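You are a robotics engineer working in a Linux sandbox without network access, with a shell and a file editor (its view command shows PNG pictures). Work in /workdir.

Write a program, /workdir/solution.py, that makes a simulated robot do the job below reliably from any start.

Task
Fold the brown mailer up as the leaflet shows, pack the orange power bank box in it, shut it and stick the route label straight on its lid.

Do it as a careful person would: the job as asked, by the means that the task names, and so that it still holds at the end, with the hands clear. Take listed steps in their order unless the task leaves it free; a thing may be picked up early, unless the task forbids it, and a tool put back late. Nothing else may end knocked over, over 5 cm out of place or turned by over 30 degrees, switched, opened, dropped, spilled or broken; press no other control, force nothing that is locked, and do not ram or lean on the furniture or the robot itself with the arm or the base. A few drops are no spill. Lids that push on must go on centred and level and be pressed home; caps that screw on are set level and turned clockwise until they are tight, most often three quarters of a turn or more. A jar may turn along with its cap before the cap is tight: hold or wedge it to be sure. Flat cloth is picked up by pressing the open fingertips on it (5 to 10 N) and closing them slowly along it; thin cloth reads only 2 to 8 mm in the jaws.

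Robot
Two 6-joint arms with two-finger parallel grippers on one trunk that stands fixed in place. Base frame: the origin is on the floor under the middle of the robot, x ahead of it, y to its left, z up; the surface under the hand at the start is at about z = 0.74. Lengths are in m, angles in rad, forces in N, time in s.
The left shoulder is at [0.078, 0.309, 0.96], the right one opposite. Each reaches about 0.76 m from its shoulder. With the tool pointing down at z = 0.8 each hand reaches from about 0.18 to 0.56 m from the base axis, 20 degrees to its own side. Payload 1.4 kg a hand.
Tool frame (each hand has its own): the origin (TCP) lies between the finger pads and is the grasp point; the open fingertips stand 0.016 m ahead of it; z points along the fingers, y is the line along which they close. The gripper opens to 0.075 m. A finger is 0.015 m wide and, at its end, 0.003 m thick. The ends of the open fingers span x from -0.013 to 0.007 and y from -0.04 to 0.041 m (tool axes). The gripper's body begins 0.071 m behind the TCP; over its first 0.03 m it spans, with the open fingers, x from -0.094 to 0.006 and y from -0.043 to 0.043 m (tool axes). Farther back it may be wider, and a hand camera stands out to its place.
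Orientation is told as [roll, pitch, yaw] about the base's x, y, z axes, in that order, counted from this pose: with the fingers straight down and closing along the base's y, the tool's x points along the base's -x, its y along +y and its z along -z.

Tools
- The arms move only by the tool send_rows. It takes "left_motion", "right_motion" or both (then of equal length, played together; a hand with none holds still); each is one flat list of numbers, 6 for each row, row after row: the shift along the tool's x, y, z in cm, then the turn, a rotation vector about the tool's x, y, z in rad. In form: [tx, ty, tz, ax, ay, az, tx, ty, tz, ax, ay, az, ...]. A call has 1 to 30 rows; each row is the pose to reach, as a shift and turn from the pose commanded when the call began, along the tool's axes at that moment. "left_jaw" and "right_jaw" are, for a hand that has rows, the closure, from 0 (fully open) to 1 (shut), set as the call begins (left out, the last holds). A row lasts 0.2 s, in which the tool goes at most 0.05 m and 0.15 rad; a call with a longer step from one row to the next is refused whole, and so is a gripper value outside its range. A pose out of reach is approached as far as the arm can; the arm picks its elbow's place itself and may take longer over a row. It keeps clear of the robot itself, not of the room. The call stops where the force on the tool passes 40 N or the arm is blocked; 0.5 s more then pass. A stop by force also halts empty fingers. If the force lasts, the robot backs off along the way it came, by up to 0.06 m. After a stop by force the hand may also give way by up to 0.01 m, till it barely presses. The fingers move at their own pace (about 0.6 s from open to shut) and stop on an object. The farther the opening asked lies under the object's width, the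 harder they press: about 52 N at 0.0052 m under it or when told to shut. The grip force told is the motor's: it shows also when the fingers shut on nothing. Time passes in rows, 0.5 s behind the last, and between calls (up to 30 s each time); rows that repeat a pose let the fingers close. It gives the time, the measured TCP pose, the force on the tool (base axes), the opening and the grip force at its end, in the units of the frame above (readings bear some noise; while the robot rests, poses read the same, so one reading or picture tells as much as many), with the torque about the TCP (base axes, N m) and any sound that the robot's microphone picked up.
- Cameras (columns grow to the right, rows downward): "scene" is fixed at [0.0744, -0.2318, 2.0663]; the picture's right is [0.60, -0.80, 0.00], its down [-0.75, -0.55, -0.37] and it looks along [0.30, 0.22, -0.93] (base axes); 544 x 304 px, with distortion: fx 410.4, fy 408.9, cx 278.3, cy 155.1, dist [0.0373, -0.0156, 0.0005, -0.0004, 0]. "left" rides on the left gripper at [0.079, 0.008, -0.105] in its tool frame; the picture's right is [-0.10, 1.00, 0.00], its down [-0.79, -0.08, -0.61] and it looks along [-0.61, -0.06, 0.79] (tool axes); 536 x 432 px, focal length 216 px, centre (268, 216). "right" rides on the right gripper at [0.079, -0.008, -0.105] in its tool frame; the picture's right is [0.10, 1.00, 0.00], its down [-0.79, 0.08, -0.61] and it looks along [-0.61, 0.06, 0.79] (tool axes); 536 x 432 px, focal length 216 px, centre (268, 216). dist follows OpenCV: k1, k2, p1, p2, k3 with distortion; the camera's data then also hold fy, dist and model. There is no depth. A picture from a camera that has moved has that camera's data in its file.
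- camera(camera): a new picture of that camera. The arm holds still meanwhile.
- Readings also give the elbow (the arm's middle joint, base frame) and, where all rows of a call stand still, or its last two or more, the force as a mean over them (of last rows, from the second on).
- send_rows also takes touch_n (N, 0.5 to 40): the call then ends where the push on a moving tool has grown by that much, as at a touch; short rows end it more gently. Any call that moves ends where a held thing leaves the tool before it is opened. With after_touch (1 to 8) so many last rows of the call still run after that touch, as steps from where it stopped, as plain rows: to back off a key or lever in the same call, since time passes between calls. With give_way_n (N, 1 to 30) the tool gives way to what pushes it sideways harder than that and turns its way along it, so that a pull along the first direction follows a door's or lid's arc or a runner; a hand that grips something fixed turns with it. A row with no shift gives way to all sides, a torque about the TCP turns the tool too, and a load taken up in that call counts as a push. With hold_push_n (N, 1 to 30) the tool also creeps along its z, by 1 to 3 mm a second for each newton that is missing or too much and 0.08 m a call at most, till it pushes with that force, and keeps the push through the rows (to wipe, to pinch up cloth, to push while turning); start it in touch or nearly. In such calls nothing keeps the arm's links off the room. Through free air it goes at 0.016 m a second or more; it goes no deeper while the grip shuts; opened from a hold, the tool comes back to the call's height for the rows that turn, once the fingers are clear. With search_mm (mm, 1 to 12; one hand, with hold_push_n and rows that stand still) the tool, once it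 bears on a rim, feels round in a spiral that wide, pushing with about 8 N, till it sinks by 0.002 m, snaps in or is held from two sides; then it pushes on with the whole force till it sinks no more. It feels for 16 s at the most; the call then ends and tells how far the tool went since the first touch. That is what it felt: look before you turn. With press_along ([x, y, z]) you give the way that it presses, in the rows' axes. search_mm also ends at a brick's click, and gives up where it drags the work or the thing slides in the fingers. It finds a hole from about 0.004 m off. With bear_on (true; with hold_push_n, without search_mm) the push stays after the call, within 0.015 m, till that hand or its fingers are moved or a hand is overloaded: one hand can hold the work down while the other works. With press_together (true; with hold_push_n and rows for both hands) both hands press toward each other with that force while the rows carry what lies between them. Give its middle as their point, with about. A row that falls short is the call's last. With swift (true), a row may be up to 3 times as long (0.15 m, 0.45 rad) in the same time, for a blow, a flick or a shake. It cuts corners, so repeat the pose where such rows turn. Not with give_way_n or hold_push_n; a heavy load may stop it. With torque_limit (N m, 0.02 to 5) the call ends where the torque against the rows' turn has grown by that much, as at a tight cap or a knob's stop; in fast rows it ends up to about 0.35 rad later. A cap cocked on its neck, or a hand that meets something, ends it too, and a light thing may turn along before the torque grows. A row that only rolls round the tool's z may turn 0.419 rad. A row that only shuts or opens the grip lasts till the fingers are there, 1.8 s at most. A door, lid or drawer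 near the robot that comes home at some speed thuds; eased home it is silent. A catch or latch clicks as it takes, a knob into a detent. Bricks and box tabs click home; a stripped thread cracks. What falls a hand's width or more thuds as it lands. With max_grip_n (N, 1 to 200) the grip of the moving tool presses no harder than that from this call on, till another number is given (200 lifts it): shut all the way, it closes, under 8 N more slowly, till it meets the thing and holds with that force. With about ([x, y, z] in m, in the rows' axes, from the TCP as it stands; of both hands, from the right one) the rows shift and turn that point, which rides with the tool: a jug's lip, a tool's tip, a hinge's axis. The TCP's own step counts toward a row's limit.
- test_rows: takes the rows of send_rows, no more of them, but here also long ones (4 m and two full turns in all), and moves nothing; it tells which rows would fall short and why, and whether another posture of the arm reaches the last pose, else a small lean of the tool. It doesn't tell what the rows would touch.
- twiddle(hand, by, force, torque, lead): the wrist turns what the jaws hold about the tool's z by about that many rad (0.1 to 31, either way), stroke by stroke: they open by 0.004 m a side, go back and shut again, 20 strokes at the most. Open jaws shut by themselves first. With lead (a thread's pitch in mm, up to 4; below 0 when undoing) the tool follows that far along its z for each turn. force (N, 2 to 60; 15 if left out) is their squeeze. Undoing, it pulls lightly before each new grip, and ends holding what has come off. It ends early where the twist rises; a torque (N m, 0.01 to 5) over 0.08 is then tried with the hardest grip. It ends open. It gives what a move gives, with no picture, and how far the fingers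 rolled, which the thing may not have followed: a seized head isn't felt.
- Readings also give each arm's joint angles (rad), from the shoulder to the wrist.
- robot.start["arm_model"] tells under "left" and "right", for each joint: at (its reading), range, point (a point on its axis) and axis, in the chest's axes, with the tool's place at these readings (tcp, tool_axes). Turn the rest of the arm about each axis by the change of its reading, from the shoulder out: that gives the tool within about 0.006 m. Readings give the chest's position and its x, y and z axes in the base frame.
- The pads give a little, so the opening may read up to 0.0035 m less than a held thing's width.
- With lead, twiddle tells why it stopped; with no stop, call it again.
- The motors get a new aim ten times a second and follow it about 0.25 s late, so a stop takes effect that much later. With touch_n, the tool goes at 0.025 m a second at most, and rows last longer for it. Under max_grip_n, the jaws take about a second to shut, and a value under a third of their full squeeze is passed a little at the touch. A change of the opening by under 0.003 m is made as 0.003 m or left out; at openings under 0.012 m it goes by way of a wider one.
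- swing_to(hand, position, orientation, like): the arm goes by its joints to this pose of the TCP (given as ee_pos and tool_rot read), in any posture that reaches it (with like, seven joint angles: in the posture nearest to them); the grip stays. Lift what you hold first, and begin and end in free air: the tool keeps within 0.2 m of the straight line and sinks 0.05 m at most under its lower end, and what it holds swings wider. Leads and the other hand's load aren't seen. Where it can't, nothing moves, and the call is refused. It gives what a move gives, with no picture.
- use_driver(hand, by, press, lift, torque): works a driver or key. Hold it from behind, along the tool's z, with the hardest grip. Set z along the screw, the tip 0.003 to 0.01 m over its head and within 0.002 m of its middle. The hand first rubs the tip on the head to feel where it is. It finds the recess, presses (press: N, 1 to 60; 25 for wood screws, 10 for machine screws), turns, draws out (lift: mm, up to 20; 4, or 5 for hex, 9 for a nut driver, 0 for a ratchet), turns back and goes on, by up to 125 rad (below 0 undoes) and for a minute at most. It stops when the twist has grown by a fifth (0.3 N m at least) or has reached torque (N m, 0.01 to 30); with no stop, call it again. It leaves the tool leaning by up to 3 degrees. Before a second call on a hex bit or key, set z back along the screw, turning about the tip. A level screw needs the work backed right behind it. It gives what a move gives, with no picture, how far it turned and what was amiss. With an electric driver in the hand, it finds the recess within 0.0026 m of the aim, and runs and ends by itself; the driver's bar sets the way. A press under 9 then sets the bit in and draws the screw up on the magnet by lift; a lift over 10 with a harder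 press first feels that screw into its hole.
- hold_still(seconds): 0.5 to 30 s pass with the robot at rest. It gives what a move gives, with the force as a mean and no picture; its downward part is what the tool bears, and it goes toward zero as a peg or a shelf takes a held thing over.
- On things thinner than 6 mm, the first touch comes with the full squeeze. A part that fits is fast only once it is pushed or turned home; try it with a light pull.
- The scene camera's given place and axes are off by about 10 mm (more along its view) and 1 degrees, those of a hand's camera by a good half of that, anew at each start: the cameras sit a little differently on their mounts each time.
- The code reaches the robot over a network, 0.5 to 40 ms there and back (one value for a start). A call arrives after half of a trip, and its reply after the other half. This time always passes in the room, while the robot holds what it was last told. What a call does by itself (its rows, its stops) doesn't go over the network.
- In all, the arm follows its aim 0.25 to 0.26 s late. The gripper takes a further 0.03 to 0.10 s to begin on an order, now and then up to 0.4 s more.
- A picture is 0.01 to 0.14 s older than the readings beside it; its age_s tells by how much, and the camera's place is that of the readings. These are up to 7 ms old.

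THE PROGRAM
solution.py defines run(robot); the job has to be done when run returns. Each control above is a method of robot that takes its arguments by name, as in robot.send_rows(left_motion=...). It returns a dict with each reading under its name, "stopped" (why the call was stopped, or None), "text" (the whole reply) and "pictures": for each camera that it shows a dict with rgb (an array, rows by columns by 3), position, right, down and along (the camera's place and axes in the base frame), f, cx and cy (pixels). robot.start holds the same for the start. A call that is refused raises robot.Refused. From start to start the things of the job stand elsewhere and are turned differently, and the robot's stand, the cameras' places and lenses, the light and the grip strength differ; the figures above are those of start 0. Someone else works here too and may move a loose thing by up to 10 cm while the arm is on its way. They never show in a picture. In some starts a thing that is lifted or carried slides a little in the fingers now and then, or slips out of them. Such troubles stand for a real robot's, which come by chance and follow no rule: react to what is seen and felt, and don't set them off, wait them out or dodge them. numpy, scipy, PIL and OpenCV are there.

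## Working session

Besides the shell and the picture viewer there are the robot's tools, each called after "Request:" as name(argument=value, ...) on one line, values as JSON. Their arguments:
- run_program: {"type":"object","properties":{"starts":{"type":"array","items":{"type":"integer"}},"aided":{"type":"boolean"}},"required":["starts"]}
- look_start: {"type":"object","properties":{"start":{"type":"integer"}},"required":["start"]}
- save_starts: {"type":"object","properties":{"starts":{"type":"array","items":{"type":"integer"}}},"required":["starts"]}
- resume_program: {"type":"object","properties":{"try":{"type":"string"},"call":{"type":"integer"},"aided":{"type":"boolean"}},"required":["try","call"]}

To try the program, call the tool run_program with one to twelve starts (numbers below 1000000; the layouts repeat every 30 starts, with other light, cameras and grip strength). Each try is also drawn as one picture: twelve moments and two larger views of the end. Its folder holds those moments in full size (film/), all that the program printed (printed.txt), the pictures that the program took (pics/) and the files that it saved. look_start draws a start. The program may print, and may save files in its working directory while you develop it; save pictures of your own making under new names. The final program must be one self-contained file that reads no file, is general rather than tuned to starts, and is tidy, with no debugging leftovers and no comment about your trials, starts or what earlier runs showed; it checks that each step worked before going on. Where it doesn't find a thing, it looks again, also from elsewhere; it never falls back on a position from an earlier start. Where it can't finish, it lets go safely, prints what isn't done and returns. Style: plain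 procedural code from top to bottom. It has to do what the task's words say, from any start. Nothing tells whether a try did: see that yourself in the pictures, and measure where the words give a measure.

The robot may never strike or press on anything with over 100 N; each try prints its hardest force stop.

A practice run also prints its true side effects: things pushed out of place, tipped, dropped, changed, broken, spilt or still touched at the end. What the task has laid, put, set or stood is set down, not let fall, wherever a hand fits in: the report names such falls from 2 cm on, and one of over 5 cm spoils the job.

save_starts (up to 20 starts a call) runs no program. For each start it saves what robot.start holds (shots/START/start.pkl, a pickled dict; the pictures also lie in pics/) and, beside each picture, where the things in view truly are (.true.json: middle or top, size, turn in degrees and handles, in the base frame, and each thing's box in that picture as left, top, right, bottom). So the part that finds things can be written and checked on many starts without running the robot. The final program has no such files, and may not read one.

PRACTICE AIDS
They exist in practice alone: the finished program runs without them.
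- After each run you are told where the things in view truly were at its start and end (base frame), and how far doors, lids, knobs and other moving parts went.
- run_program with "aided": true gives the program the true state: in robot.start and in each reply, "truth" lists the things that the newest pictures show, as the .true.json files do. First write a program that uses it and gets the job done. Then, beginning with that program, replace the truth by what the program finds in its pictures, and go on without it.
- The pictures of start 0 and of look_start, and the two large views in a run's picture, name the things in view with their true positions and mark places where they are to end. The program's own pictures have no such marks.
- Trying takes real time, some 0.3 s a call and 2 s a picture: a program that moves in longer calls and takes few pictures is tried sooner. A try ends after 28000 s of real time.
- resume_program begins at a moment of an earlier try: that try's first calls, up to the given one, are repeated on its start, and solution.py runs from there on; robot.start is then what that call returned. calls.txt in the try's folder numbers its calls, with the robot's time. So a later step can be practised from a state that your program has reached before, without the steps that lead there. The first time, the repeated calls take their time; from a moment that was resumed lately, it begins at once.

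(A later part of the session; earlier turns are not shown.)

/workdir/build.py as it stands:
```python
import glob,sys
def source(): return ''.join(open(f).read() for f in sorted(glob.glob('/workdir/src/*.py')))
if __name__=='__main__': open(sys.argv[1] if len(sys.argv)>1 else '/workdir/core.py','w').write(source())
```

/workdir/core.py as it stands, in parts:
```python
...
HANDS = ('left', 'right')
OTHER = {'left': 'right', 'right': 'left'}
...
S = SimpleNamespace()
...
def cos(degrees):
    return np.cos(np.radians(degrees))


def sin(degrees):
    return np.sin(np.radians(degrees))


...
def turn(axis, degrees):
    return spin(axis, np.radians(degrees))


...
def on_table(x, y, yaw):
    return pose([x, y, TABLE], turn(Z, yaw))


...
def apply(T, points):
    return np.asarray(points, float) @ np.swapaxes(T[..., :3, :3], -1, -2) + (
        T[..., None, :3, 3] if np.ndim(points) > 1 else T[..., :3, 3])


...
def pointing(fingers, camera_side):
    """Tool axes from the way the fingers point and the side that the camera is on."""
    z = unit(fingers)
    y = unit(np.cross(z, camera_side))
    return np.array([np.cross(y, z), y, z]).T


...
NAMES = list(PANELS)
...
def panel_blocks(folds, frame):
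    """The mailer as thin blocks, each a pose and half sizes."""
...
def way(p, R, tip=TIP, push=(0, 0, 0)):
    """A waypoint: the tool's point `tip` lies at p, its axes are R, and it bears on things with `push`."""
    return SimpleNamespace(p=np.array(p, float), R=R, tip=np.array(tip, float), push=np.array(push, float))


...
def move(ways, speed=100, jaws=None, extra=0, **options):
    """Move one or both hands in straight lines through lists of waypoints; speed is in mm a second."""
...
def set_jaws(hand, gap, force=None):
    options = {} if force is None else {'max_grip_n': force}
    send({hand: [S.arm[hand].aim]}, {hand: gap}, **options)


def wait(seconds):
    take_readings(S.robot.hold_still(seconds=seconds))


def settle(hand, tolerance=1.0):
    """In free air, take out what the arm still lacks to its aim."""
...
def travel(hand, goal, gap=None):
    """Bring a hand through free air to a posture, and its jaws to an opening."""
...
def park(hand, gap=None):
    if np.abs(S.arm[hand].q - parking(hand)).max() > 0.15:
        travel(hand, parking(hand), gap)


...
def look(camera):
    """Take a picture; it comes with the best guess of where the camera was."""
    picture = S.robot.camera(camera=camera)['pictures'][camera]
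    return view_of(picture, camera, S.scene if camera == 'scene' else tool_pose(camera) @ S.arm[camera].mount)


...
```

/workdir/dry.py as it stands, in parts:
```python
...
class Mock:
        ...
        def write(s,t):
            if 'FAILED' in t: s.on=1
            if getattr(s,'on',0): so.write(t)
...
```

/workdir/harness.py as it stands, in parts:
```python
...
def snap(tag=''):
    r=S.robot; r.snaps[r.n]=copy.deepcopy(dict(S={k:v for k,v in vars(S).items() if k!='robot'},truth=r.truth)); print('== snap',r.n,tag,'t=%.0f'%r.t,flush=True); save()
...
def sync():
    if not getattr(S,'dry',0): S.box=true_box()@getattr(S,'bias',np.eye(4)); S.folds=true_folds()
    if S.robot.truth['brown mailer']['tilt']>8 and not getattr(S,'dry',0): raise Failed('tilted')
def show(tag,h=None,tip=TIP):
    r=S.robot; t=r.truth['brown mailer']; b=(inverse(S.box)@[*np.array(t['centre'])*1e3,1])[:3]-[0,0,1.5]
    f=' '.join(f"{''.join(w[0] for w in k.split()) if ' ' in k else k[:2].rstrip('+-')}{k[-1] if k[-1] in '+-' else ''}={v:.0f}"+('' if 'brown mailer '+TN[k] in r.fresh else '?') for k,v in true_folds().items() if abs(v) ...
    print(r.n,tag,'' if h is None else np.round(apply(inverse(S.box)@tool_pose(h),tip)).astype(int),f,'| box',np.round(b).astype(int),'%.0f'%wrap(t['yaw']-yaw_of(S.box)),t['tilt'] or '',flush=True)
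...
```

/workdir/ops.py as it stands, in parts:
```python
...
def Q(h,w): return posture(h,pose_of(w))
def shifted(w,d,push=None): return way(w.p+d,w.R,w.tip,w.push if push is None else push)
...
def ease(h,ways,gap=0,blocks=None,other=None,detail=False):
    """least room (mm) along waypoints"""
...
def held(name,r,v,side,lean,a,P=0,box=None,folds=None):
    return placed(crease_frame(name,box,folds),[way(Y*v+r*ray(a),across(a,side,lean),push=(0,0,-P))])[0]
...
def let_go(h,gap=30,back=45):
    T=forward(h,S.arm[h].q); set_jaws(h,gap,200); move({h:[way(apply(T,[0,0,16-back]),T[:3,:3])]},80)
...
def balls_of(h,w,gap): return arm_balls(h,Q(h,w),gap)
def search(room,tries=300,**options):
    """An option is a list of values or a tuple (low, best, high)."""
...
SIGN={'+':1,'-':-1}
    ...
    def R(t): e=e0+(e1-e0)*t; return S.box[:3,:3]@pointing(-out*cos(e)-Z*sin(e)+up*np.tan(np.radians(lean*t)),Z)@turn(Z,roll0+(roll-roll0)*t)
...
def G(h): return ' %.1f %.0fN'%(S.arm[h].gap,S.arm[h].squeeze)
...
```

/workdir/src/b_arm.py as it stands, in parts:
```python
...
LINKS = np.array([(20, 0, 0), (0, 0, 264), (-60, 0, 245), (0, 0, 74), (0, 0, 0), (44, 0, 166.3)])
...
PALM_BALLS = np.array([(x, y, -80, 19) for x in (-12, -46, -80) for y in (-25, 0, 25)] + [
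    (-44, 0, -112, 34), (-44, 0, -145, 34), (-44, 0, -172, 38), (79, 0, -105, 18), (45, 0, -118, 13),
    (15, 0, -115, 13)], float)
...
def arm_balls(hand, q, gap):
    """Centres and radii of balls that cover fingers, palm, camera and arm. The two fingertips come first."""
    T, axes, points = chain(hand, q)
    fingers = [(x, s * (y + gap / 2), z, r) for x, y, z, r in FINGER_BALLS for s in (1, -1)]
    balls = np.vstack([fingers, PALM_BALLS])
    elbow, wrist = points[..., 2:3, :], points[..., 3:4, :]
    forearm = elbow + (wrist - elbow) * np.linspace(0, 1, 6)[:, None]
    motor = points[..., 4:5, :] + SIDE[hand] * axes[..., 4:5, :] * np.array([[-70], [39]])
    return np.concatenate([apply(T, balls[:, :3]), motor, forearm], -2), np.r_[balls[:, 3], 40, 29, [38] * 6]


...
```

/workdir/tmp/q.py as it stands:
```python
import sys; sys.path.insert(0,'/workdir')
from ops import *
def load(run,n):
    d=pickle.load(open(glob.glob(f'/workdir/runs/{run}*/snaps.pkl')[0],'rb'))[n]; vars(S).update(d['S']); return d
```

View /workdir/tmp/a.png

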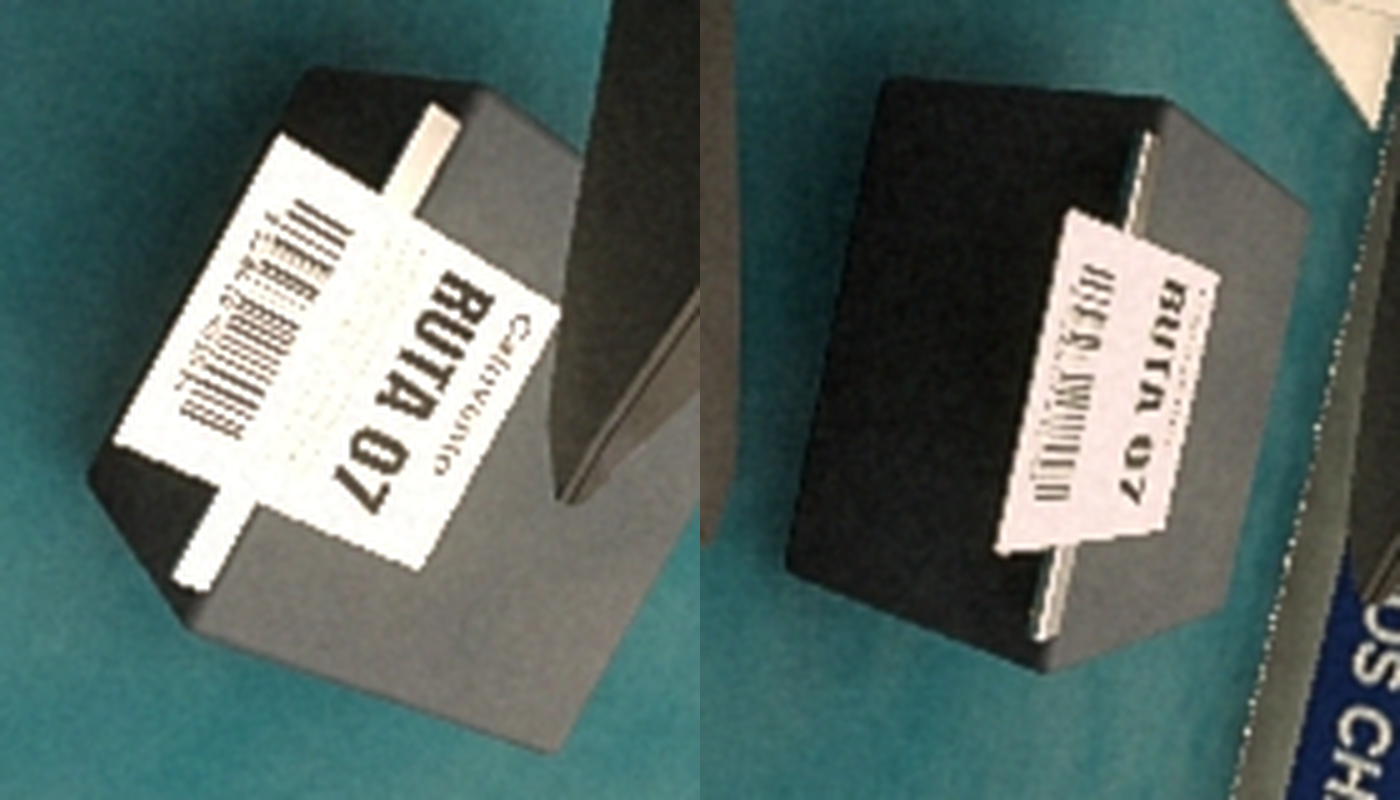

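```bash
cd /workdir
cat >> ops.py <<'E'
def aimed(h,p,bearing,e,roll,push=(0,0,0)):
    """Shut tip at p (mailer frame); the hand stands toward `bearing`, e above level; roll is the wrist's."""
    f=-S.box[:3,:3]@[cos(e)*cos(bearing),cos(e)*sin(bearing),sin(e)]; p=apply(S.box,p)
    n=np.cross(Z,p-f*(16+LINKS[5,2])-S.arm[h].foot[:3,3]); return way(p,pointing(f,np.cross(n,f))@turn(Z,roll),push=S.box[:3,:3]@push)
def twist_ways(name,v,side,lean,top,lid=None,r=26):
    a0,l0=S.folds[name],S.folds['lid']; lid=l0 if lid is None else lid
    W=[held(name,r,v,side,lean,a0+(top-a0)*t,folds={**S.folds,'lid':l0+(lid-l0)*min(1,2*t)}) for t in np.linspace(0,1,9)]
    return [shifted(W[0],-W[0].R[:,2]*55)]+W
def twist_plan(name,top,tries=400,hands=HANDS):
    s=SIGN.get(name[-1]); others=[b for n,b in zip(NAMES,panel_blocks(S.folds,S.box)) if n!=name]
    def room(h,**k):
        P=twist_ways(name,top=top,**k); return min(ease(h,P,5,others),ease(h,P[:2],36,others))
    if s: return search(room,tries,h=list(hands),v=[0],side=[s],lean=tuple(sorted((-s*25,-s*45,-s*68))))
    return search(room,tries,h=list(hands),v=(-25,0,25),side=[1,-1],lean=(-45,0,45))
def twist(name,top,seconds,rest):
    k=twist_plan(name,top); h=k.pop('h'); park(OTHER[h]); P=twist_ways(name,top=top,**k)
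    travel(h,Q(h,P[0]),36); settle(h); move({h:P[1:2]},60); set_jaws(h,0,25); wait(.5); show('seized'+G(h),h)
    move({h:P[2:]},80); show('over',h); wait(seconds); show('held'); S.folds[name]=top; move({h:twist_ways(name,top=rest,**k)[2:]},80); let_go(h,20,55); show('off'); sync()
    if getattr(S,'dry',0): S.folds[name]=rest
def on_lid(lam,r,x,off=4.5): return np.array([x,51.5-r*sin(lam)+off*cos(lam),60.5+r*cos(lam)+off*sin(lam)])
def on_tuck(lam,tau,r,x,off=4.5): return on_lid(lam,99.7,x,0)+on_lid(lam+tau,r,0,off)-[0,51.5,60.5]
def lid_ways(h,b0,e0,r0,b1,e1,r1,x=-35):
    l0=S.folds['lid']; W=[]
    for lam,r,off,F in ((l0,85,25,0),((l0+25)/2,85,4.5,.5),(25,72,4.5,1.3),(48,58,4.5,2),(56,58,4.5,2),(63,60,4.5,2.5),(76,70,4.5,3),(90,75,2,6)):
        t=np.clip((lam-l0)/(63-l0),0,1); W.append(aimed(h,on_lid(lam,r,x,off),b0+(b1-b0)*t,e0+(e1-e0)*t,r0+(r1-r0)*t,-F*np.array([0,cos(lam),sin(lam)])))
    return W
def tuck_ways(h,b,e,r,x=30):
    t0=S.folds['tuck']; W=[]
    for lam,tau,off,F in ((48,t0,30,0),(48,t0+8,4.5,.5),(48,92,4.5,2),(48,116,4.5,3),(56,116,4.5,3),(63,115,4.5,3),(63,100,25,0)):
        W.append(aimed(h,on_tuck(lam,tau,35,x,off)+Z*15*(off==25),b,e,r,-F*np.array([0,cos(lam+tau),sin(lam+tau)])))
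    return W
def close_plan(h='left',o='right',tries=600):
    B=lambda lam,tau:panel_blocks({**S.folds,'lid':lam,'tuck':tau},S.box); t0=S.folds['tuck']; l0=S.folds['lid']; BB=[B(l,t) for l,t in ((l0,t0),(25,t0),(56,116),(90,90))]
    def room(**k):
        P=lid_ways(h,**k); return min([ease(h,P)]+[ease(h,[P[i]],0,b) for i,b in zip((0,2,4,7),BB)])
    kl=search(room,tries,b0=(110,150,185),e0=(10,30,60),r0=(-110,0,110),b1=(110,160,210),e1=(35,55,75),r1=(-110,0,110)); L=lid_ways(h,**kl)
    kt=search(lambda **k:ease(o,tuck_ways(o,**k),0,BB[2],balls_of(h,L[4],0)),tries//2,b=(-130,-80,-40),e=(25,40,55),r=(-110,0,110)); return L,tuck_ways(o,**kt)
def close_lid(h='left',o='right'):
    L,T=close_plan(h,o); travel(h,Q(h,L[0]),0); move({h:L[1:3]},60); show('l25',h); move({h:L[3:4]},60); show('l48',h); S.folds['lid']=48; look('scene')
    travel(o,Q(o,T[0]),0); look(o); move({o:T[1:4]},50); show('t116',o); snap()
    for i in (4,5): move({h:[L[i]],o:[T[i]]},30); show('both',o)
    move({h:L[6:7],o:T[6:]},40); show('in',h); move({h:L[7:]},30); show('home',h); wait(8); show('held')
    move({h:[shifted(L[7],40*Z,np.zeros(3))]}); show('off'); wait(3); show('later'); sync()
E
python - <<'E'
s=open('src/b_arm.py').read()
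s=s.replace("balls = np.vstack([fingers, PALM_BALLS])","balls = np.vstack([fingers, PALM_BALLS, getattr(S.arm[hand], 'load', np.zeros((0, 4)))])")
open('src/b_arm.py','w').write(s)
E
python build.py
cat > tmp/e1.py <<'E'
from q import *
load('066_start22',326); S.feeder=None; S.bank=None
for x,y,yaw in ((400,60,-80),(400,60,-55),(400,60,-30),(440,100,-55)):
    S.box=on_table(x,y,yaw); print(x,y,yaw); S.folds.update({'wing-':0,'wing+':0,'tuck':0})
    for n,top,rest in (('wing-',145,85),('wing+',145,85),('tuck',115,62)): twist_plan(n,top,200); S.folds[n]=rest
    close_plan(tries=400)
E
cd tmp; time python e1.py
```

```text
400 60 -80
   chose {'h': 'left', 'lean': 68} -144
   chose {'h': 'right', 'lean': -45} -200
   chose {'h': 'right', 'v': 0, 'side': -1, 'lean': 0} -200
   chose {'b0': 168, 'e0': 48, 'r0': 2, 'b1': 157, 'e1': 55, 'r1': -21} 19
   chose {'b': -71, 'e': 40, 'r': -22} 26
400 60 -55
   chose {'h': 'left', 'lean': 68} -157
   chose {'h': 'right', 'lean': -45} -200
   chose {'h': 'left', 'v': -25, 'side': 1, 'lean': -30} 0
   chose {'b0': 146, 'e0': 30, 'r0': -39, 'b1': 149, 'e1': 55, 'r1': 0} 25
   chose {'b': -80, 'e': 35, 'r': -4} 25
400 60 -30
   chose {'h': 'left', 'lean': 58} -132
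   chose {'h': 'right', 'lean': -45} -200
   chose {'h': 'left', 'v': -14, 'side': 1, 'lean': -34} 26
   chose {'b0': 151, 'e0': 29, 'r0': -15, 'b1': 132, 'e1': 55, 'r1': -1} 25
   chose {'b': -82, 'e': 35, 'r': 4} 25
440 100 -55
   chose {'h': 'right', 'lean': 45} -200
   chose {'h': 'right', 'lean': -45} -200
   chose {'h': 'right', 'v': 0, 'side': -1, 'lean': 0} -200
   chose {'b0': 148, 'e0': 30, 'r0': -82, 'b1': 135, 'e1': 69, 'r1': 9} 25
   chose {'b': -81, 'e': 40, 'r': -40} 25
real	0m30.623s
user	0m30.246s
sys	0m0.288s
```

```bash
cd /workdir; ls; ls runs | tail -30
```

```text
__pycache__
an1.py
an10.py
an11.py
an12.py
an2.py
an3.py
an4.py
an5.py
an6.py
an7.py
an8.py
an9.py
build.py
core.py
dev0.py
dev1.py
dev2.py
dry.py
half.npy
harness.py
kin.py
ops.py
pics
runs
sheet.py
shots
solution.py
src
start0
t1.py
t2.py
t3.py
t4.py
t5.py
t6.py
t7.py
tmp
037_start22
038_start22
039_start22
040_start22
041_start22
042_start22
043_start22
044_start22
045_start22
046_start22
047_start22
048_start22
049_start22
050_start22
051_start22
052_start22
053_start22
054_start22
055_start22
056_start22
057_start22
058_start22
059_start22
060_start22
061_start22
062_start22
063_start22
064_start22
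065_start22
066_start22
```

```bash
cd /workdir; wc -l src/*.py ops.py harness.py dry.py; cat src/a_geometry.py src/b_arm.py
```

```text
  167 src/a_geometry.py
  142 src/b_arm.py
  230 src/c_motion.py
  203 src/d_vision.py
  134 src/e_calibrate.py
  233 ops.py
   62 harness.py
   47 dry.py
 1218 total
"""Fold the mailer, pack the power bank in it, shut it and stick the label on its lid.

Lengths are in mm and forces in N. Joint angles are in rad, all other angles in degrees.
"""
import itertools
import re
from types import SimpleNamespace

import cv2
import numpy as np
from scipy.ndimage import map_coordinates
from scipy.optimize import least_squares
from scipy.sparse.csgraph import dijkstra
from scipy.spatial.transform import Rotation

HANDS = ('left', 'right')
OTHER = {'left': 'right', 'right': 'left'}
TABLE = 740.0
X, Y, Z = np.eye(3)

# What the program knows about the robot and the room; run() fills it in.
S = SimpleNamespace()


class Failed(Exception):
    """A step did not work."""


# ---------------------------------------------------------------- geometry

def cos(degrees):
    return np.cos(np.radians(degrees))


def sin(degrees):
    return np.sin(np.radians(degrees))


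def unit(v):
    return np.asarray(v, float) / np.linalg.norm(v, axis=-1, keepdims=True)


def wrap(degrees, period=360):
    return (degrees + period / 2) % period - period / 2


def from_rotvec(v):
    return Rotation.from_rotvec(v).as_matrix()


def to_rotvec(R):
    return Rotation.from_matrix(R).as_rotvec()


def spin(axis, radians):
    """Rotation matrices about a unit axis, for one angle or many."""
    K = np.array([[0, -axis[2], axis[1]], [axis[2], 0, -axis[0]], [-axis[1], axis[0], 0]])
    a = np.asarray(radians, float)[..., None, None]
    return np.eye(3) + np.sin(a) * K + (1 - np.cos(a)) * (K @ K)


def turn(axis, degrees):
    return spin(axis, np.radians(degrees))


def pose(p, R=np.eye(3)):
    p = np.asarray(p, float)
    T = np.zeros(np.broadcast_shapes(p.shape[:-1], R.shape[:-2]) + (4, 4))
    T[..., :3, :3], T[..., :3, 3], T[..., 3, 3] = R, p, 1
    return T


def on_table(x, y, yaw):
    return pose([x, y, TABLE], turn(Z, yaw))


def yaw_of(T):
    return np.degrees(np.arctan2(T[1, 0], T[0, 0]))


def inverse(T):
    return np.linalg.inv(T)


def apply(T, points):
    return np.asarray(points, float) @ np.swapaxes(T[..., :3, :3], -1, -2) + (
        T[..., None, :3, 3] if np.ndim(points) > 1 else T[..., :3, 3])


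def nudged(T, twist):
    """T shifted and turned about its own origin, along the base axes."""
    return pose(T[:3, 3] + twist[:3], from_rotvec(twist[3:]) @ T[:3, :3])


def difference(A, B):
    """The twist that nudges B into A."""
    return np.r_[A[:3, 3] - B[:3, 3], to_rotvec(A[:3, :3] @ B[:3, :3].T)]


def pointing(fingers, camera_side):
    """Tool axes from the way the fingers point and the side that the camera is on."""
    z = unit(fingers)
    y = unit(np.cross(z, camera_side))
    return np.array([np.cross(y, z), y, z]).T


# ---------------------------------------------------------------- the mailer's shape
# Mailer frame: origin under the middle of its base, x to its right, y toward the lid.
# A name ending in + or - is the panel on the +x or -x side.

CARD = 3.0


def both_sides(half):
    return half + [(-x, y) for x, y in reversed(half) if x]


def list_panels():
    """Each panel: its parent, a point on its crease, the way it points when flat, its outline."""
    panels = {
        'base': (None, (0, 0), (0, 1), both_sides([(88.2, -51.5), (88.2, 51.5)])),
        'front': ('base', (0, -51.5), (0, -1),
                  both_sides([(0, -100.5), (7.5, -103.5), (11, -111.2), (85, -111.2), (85, -51.5)])),
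        'back': ('base', (0, 51.5), (0, 1), both_sides([(85, 51.5), (85, 110.5)])),
        'lid': ('back', (0, 110.5), (0, 1), both_sides([(76.8, 110.5), (76.8, 210.2)])),
        'tuck': ('lid', (0, 210.2), (0, 1),
                 both_sides([(72.3, 210.2), (72.3, 243), (69.5, 253), (61.5, 261), (50, 264.3)])),
    }
    ear = [(85, 54.8), (128, 54.8), (132.3, 59), (132.3, 93.5), (107.5, 108), (85, 108.8)]
    for mark, s in (('+', 1), ('-', -1)):
        for name, parent, crease, outline in (
                ('front ear', 'front', (85, -81.8), [(x, -y) for x, y in reversed(ear)]),
                ('back ear', 'back', (85, 81.8), ear),
                ('outer', 'base', (88.2, 0), [(88.2, -53.3), (147.2, -53.3), (147.2, 53.3), (88.2, 53.3)]),
                ('top', 'outer' + mark, (147.2, 0), [(147.2, -49.3), (154, -49.3), (154, 49.3), (147.2, 49.3)]),
                ('inner', 'top' + mark, (154, 0), [(154, -49), (210.8, -46.3), (210.8, -10), (213.8, -8),
                                                   (213.8, 8), (210.8, 10), (210.8, 46.3), (154, 49)]),
                ('wing', 'lid', (76.8, 171), [(76.8, 112.5), (85, 114.5), (94.5, 118.8), (103, 124.8), (112, 134),
                                              (120, 145), (126.7, 156), (126.7, 186.5), (76.8, 204.2)])):
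            panels[name + mark] = (parent, (s * crease[0], crease[1]), (s, 0), [(s * x, y) for x, y in outline[::s]])
    return panels


PANELS = list_panels()
NAMES = list(PANELS)
CREASE = {name: np.array([*panel[1], CARD / 2]) for name, panel in PANELS.items()}
OUTWARD = {name: np.array([*panel[2], 0.0]) for name, panel in PANELS.items()}


def panel_poses(folds, frame=np.eye(4)):
    """For each panel the transform from the flat blank to where it is, given the creases' angles."""
    poses = {'base': frame}
    for name in NAMES[1:]:
        R = turn(np.cross(OUTWARD[name], Z), folds[name])
        poses[name] = poses[PANELS[name][0]] @ pose(CREASE[name] - R @ CREASE[name], R)
    return poses


def panel_blocks(folds, frame):
    """The mailer as thin blocks, each a pose and half sizes."""
    blocks = []
    for name, T in panel_poses(folds, frame).items():
        low, high = np.min(PANELS[name][3], 0), np.max(PANELS[name][3], 0)
        blocks.append((T @ pose([*(low + high) / 2, CARD / 2]), np.array([*(high - low) / 2, CARD / 2])))
    return blocks


# ---------------------------------------------------------------- the arms

SIDE = {'left': -1, 'right': 1}
FOOT = {hand: pose([60, -300 * SIDE[hand], 960]) for hand in HANDS}
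JOINTS = [0, 1, 3, 4, 5, 6]
LOW = np.array([-2.58, -1.53, 0.04, -1.53, 0.04, -2.05])
HIGH = np.array([3.01, 2.05, 2.85, 1.53, 3.10, 2.05])
LINKS = np.array([(20, 0, 0), (0, 0, 264), (-60, 0, 245), (0, 0, 74), (0, 0, 0), (44, 0, 166.3)])
STIFFNESS = np.array([80, 80, 80, 10, 10, 10]) * 1e3       # of the motors, N mm / rad
SAG = np.array([0, 1.3, 1.3, 10, 8, 10]) * 1e-6            # of the gears behind them, rad / (N mm)
BACKLASH = np.array([2, 1.5, 0.7, 1.3, 2.8, 1.7]) * 1e-3
FRICTION = np.array([9, 24, 18, 21, 20, 17]) * 1e-3        # how far a moving joint trails its aim
DOWN = np.diag([-1.0, 1.0, -1.0])
TIP = np.array([0, 0, 16.0])
OPEN = 75.0


def chain(hand, q):
    """The tool's pose, the joints' axes and a point on each, for one posture or many."""
    s, foot = SIDE[hand], S.arm[hand].foot
    q = np.asarray(q, float) - [0, 0, 0, 0, np.pi / 2, 0]
    R, p = foot[:3, :3], np.broadcast_to(foot[:3, 3], q.shape[:-1] + (3,))
    axes, points = [], []
    for j, axis in enumerate((s * Z, Y, Y, Y, s * X, s * Z)):
        R = R @ spin(axis, q[..., j])
        axes.append(R @ axis)
        points.append(p)
        p = p + R @ LINKS[j]
    return pose(p, R), np.stack(axes, -2), np.stack(points, -2)


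def forward(hand, q):
    return chain(hand, q)[0]


def posture(hand, T):
    """Joint angles for tool poses; NaN where the arm is too short."""
    s, T = SIDE[hand], inverse(S.arm[hand].foot) @ T
    wrist = T[..., :3, 3] - T[..., :3, :3] @ LINKS[5]
    yaw = np.arctan2(wrist[..., 1], wrist[..., 0])
    R = spin(Z, -yaw) @ T[..., :3, :3]
    pitch = np.arctan2(R[..., 0, 2], R[..., 2, 2]) % (2 * np.pi)
    out = np.hypot(wrist[..., 0], wrist[..., 1]) - LINKS[0, 0] - LINKS[3, 2] * np.sin(pitch)
    up = wrist[..., 2] - LINKS[3, 2] * np.cos(pitch)
    upper, fore = np.linalg.norm(LINKS[1:3], axis=1)
    with np.errstate(invalid='ignore'):
        bend = np.arccos((out ** 2 + up ** 2 - upper ** 2 - fore ** 2) / (2 * upper * fore))
    shoulder = np.arctan2(out, up) - np.arctan2(fore * np.sin(bend), upper + fore * np.cos(bend))
    elbow = bend + np.arctan2(-LINKS[2, 0], LINKS[2, 2])
    return np.stack([s * yaw, shoulder, elbow, pitch - shoulder - elbow,
                     np.pi / 2 - s * np.arcsin(np.clip(R[..., 1, 2], -1, 1)),
                     s * np.arctan2(R[..., 1, 0], R[..., 1, 1])], -1)


def told_pose(hand, q):
    """The pose that the robot reports, or must be told, for motor angles."""
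    return FOOT[hand] @ inverse(S.arm[hand].foot) @ forward(hand, q)


def motor_angles(hand, told):
    return posture(hand, S.arm[hand].foot @ inverse(FOOT[hand]) @ told)


def joint_margin(q):
    """How far postures keep from the joints' ends, in rad; below 0 if out of reach."""
    return np.nan_to_num(np.minimum(q - LOW, HIGH - q), nan=-1).min(-1)


def load_torques(axes, points, place, force):
    return (axes * np.cross(place[..., None, :] - points, np.asarray(force, float)[..., None, :])).sum(-1)


def weight_torques(hand, q):
    T, axes, points = chain(hand, q)
    total = 0
    for weight, last_joint, place in ((11.8, 1, (points[..., 1, :] + points[..., 2, :]) / 2),
                                      (9.8, 2, (points[..., 2, :] + points[..., 3, :]) / 2),
                                      (4.9, 4, points[..., 4, :]), (7.8, 5, apply(T, [-35, 0, -100]))):
        total = total + load_torques(axes, points, place, -weight * Z) * (np.arange(6) <= last_joint)
    return total


def misreading(hand, q):
    """True joint angles less the motors' readings."""
    return S.arm[hand].zero + S.arm[hand].sag * weight_torques(hand, q)


def tool_pose(hand):
    """Where the tool truly is."""
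    arm = S.arm[hand]
    lag = arm.aim + arm.lead - arm.read
    strain = np.sign(lag) * BACKLASH + SAG * STIFFNESS * (lag - np.clip(lag, -arm.friction, arm.friction))
    return forward(hand, arm.read + misreading(hand, arm.read) - strain)


# ---------------------------------------------------------------- keeping clear

FINGER_BALLS = np.array([(0, 2, 11, 5.5), (-2, 3, -4, 8), (-14, 3, -6, 7), (-3, 5, -24, 11), (-26, 5, -24, 11),
                         (-4, 10, -45, 13), (-30, 10, -45, 13), (-56, 10, -48, 12), (-85, 10, -57, 12)], float)
PALM_BALLS = np.array([(x, y, -80, 19) for x in (-12, -46, -80) for y in (-25, 0, 25)] + [
    (-44, 0, -112, 34), (-44, 0, -145, 34), (-44, 0, -172, 38), (79, 0, -105, 18), (45, 0, -118, 13),
    (15, 0, -115, 13)], float)

TRUNK = [(pose([0, 0, 600]), np.array([168, 480, 262])), (pose([-50, 0, 1000]), np.array([110, 130, 400])),
         (pose([60, 300, 900]), np.array([66, 66, 110])), (pose([60, -300, 900]), np.array([66, 66, 110]))]


def arm_balls(hand, q, gap):
    """Centres and radii of balls that cover fingers, palm, camera and arm. The two fingertips come first."""
    T, axes, points = chain(hand, q)
    fingers = [(x, s * (y + gap / 2), z, r) for x, y, z, r in FINGER_BALLS for s in (1, -1)]
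    balls = np.vstack([fingers, PALM_BALLS, getattr(S.arm[hand], 'load', np.zeros((0, 4)))])
    elbow, wrist = points[..., 2:3, :], points[..., 3:4, :]
    forearm = elbow + (wrist - elbow) * np.linspace(0, 1, 6)[:, None]
    motor = points[..., 4:5, :] + SIDE[hand] * axes[..., 4:5, :] * np.array([[-70], [39]])
    return np.concatenate([apply(T, balls[:, :3]), motor, forearm], -2), np.r_[balls[:, 3], 40, 29, [38] * 6]


def gap_to_blocks(balls, blocks):
    """For each posture, the least distance from the balls to any of the blocks."""
    centres, radii = balls
    least = np.full(centres.shape[:-2], 1e3)
    for T, half in blocks:
        beyond = np.abs((centres - T[:3, 3]) @ T[:3, :3]) - half
        distance = np.linalg.norm(np.maximum(beyond, 0), axis=-1) + np.minimum(beyond.max(-1), 0)
        least = np.minimum(least, (distance - radii).min(-1))
    return least


def gap_to_balls(balls, others):
    distance = np.linalg.norm(balls[0][..., :, None, :] - others[0][..., None, :, :], axis=-1)
    return (distance - balls[1][:, None] - others[1]).min((-1, -2))


def gap_to_table(balls):
    return (balls[0][..., 2] - balls[1]).min(-1) - TABLE


def gap_to_trunk(balls):
    return gap_to_blocks(balls, TRUNK)
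```

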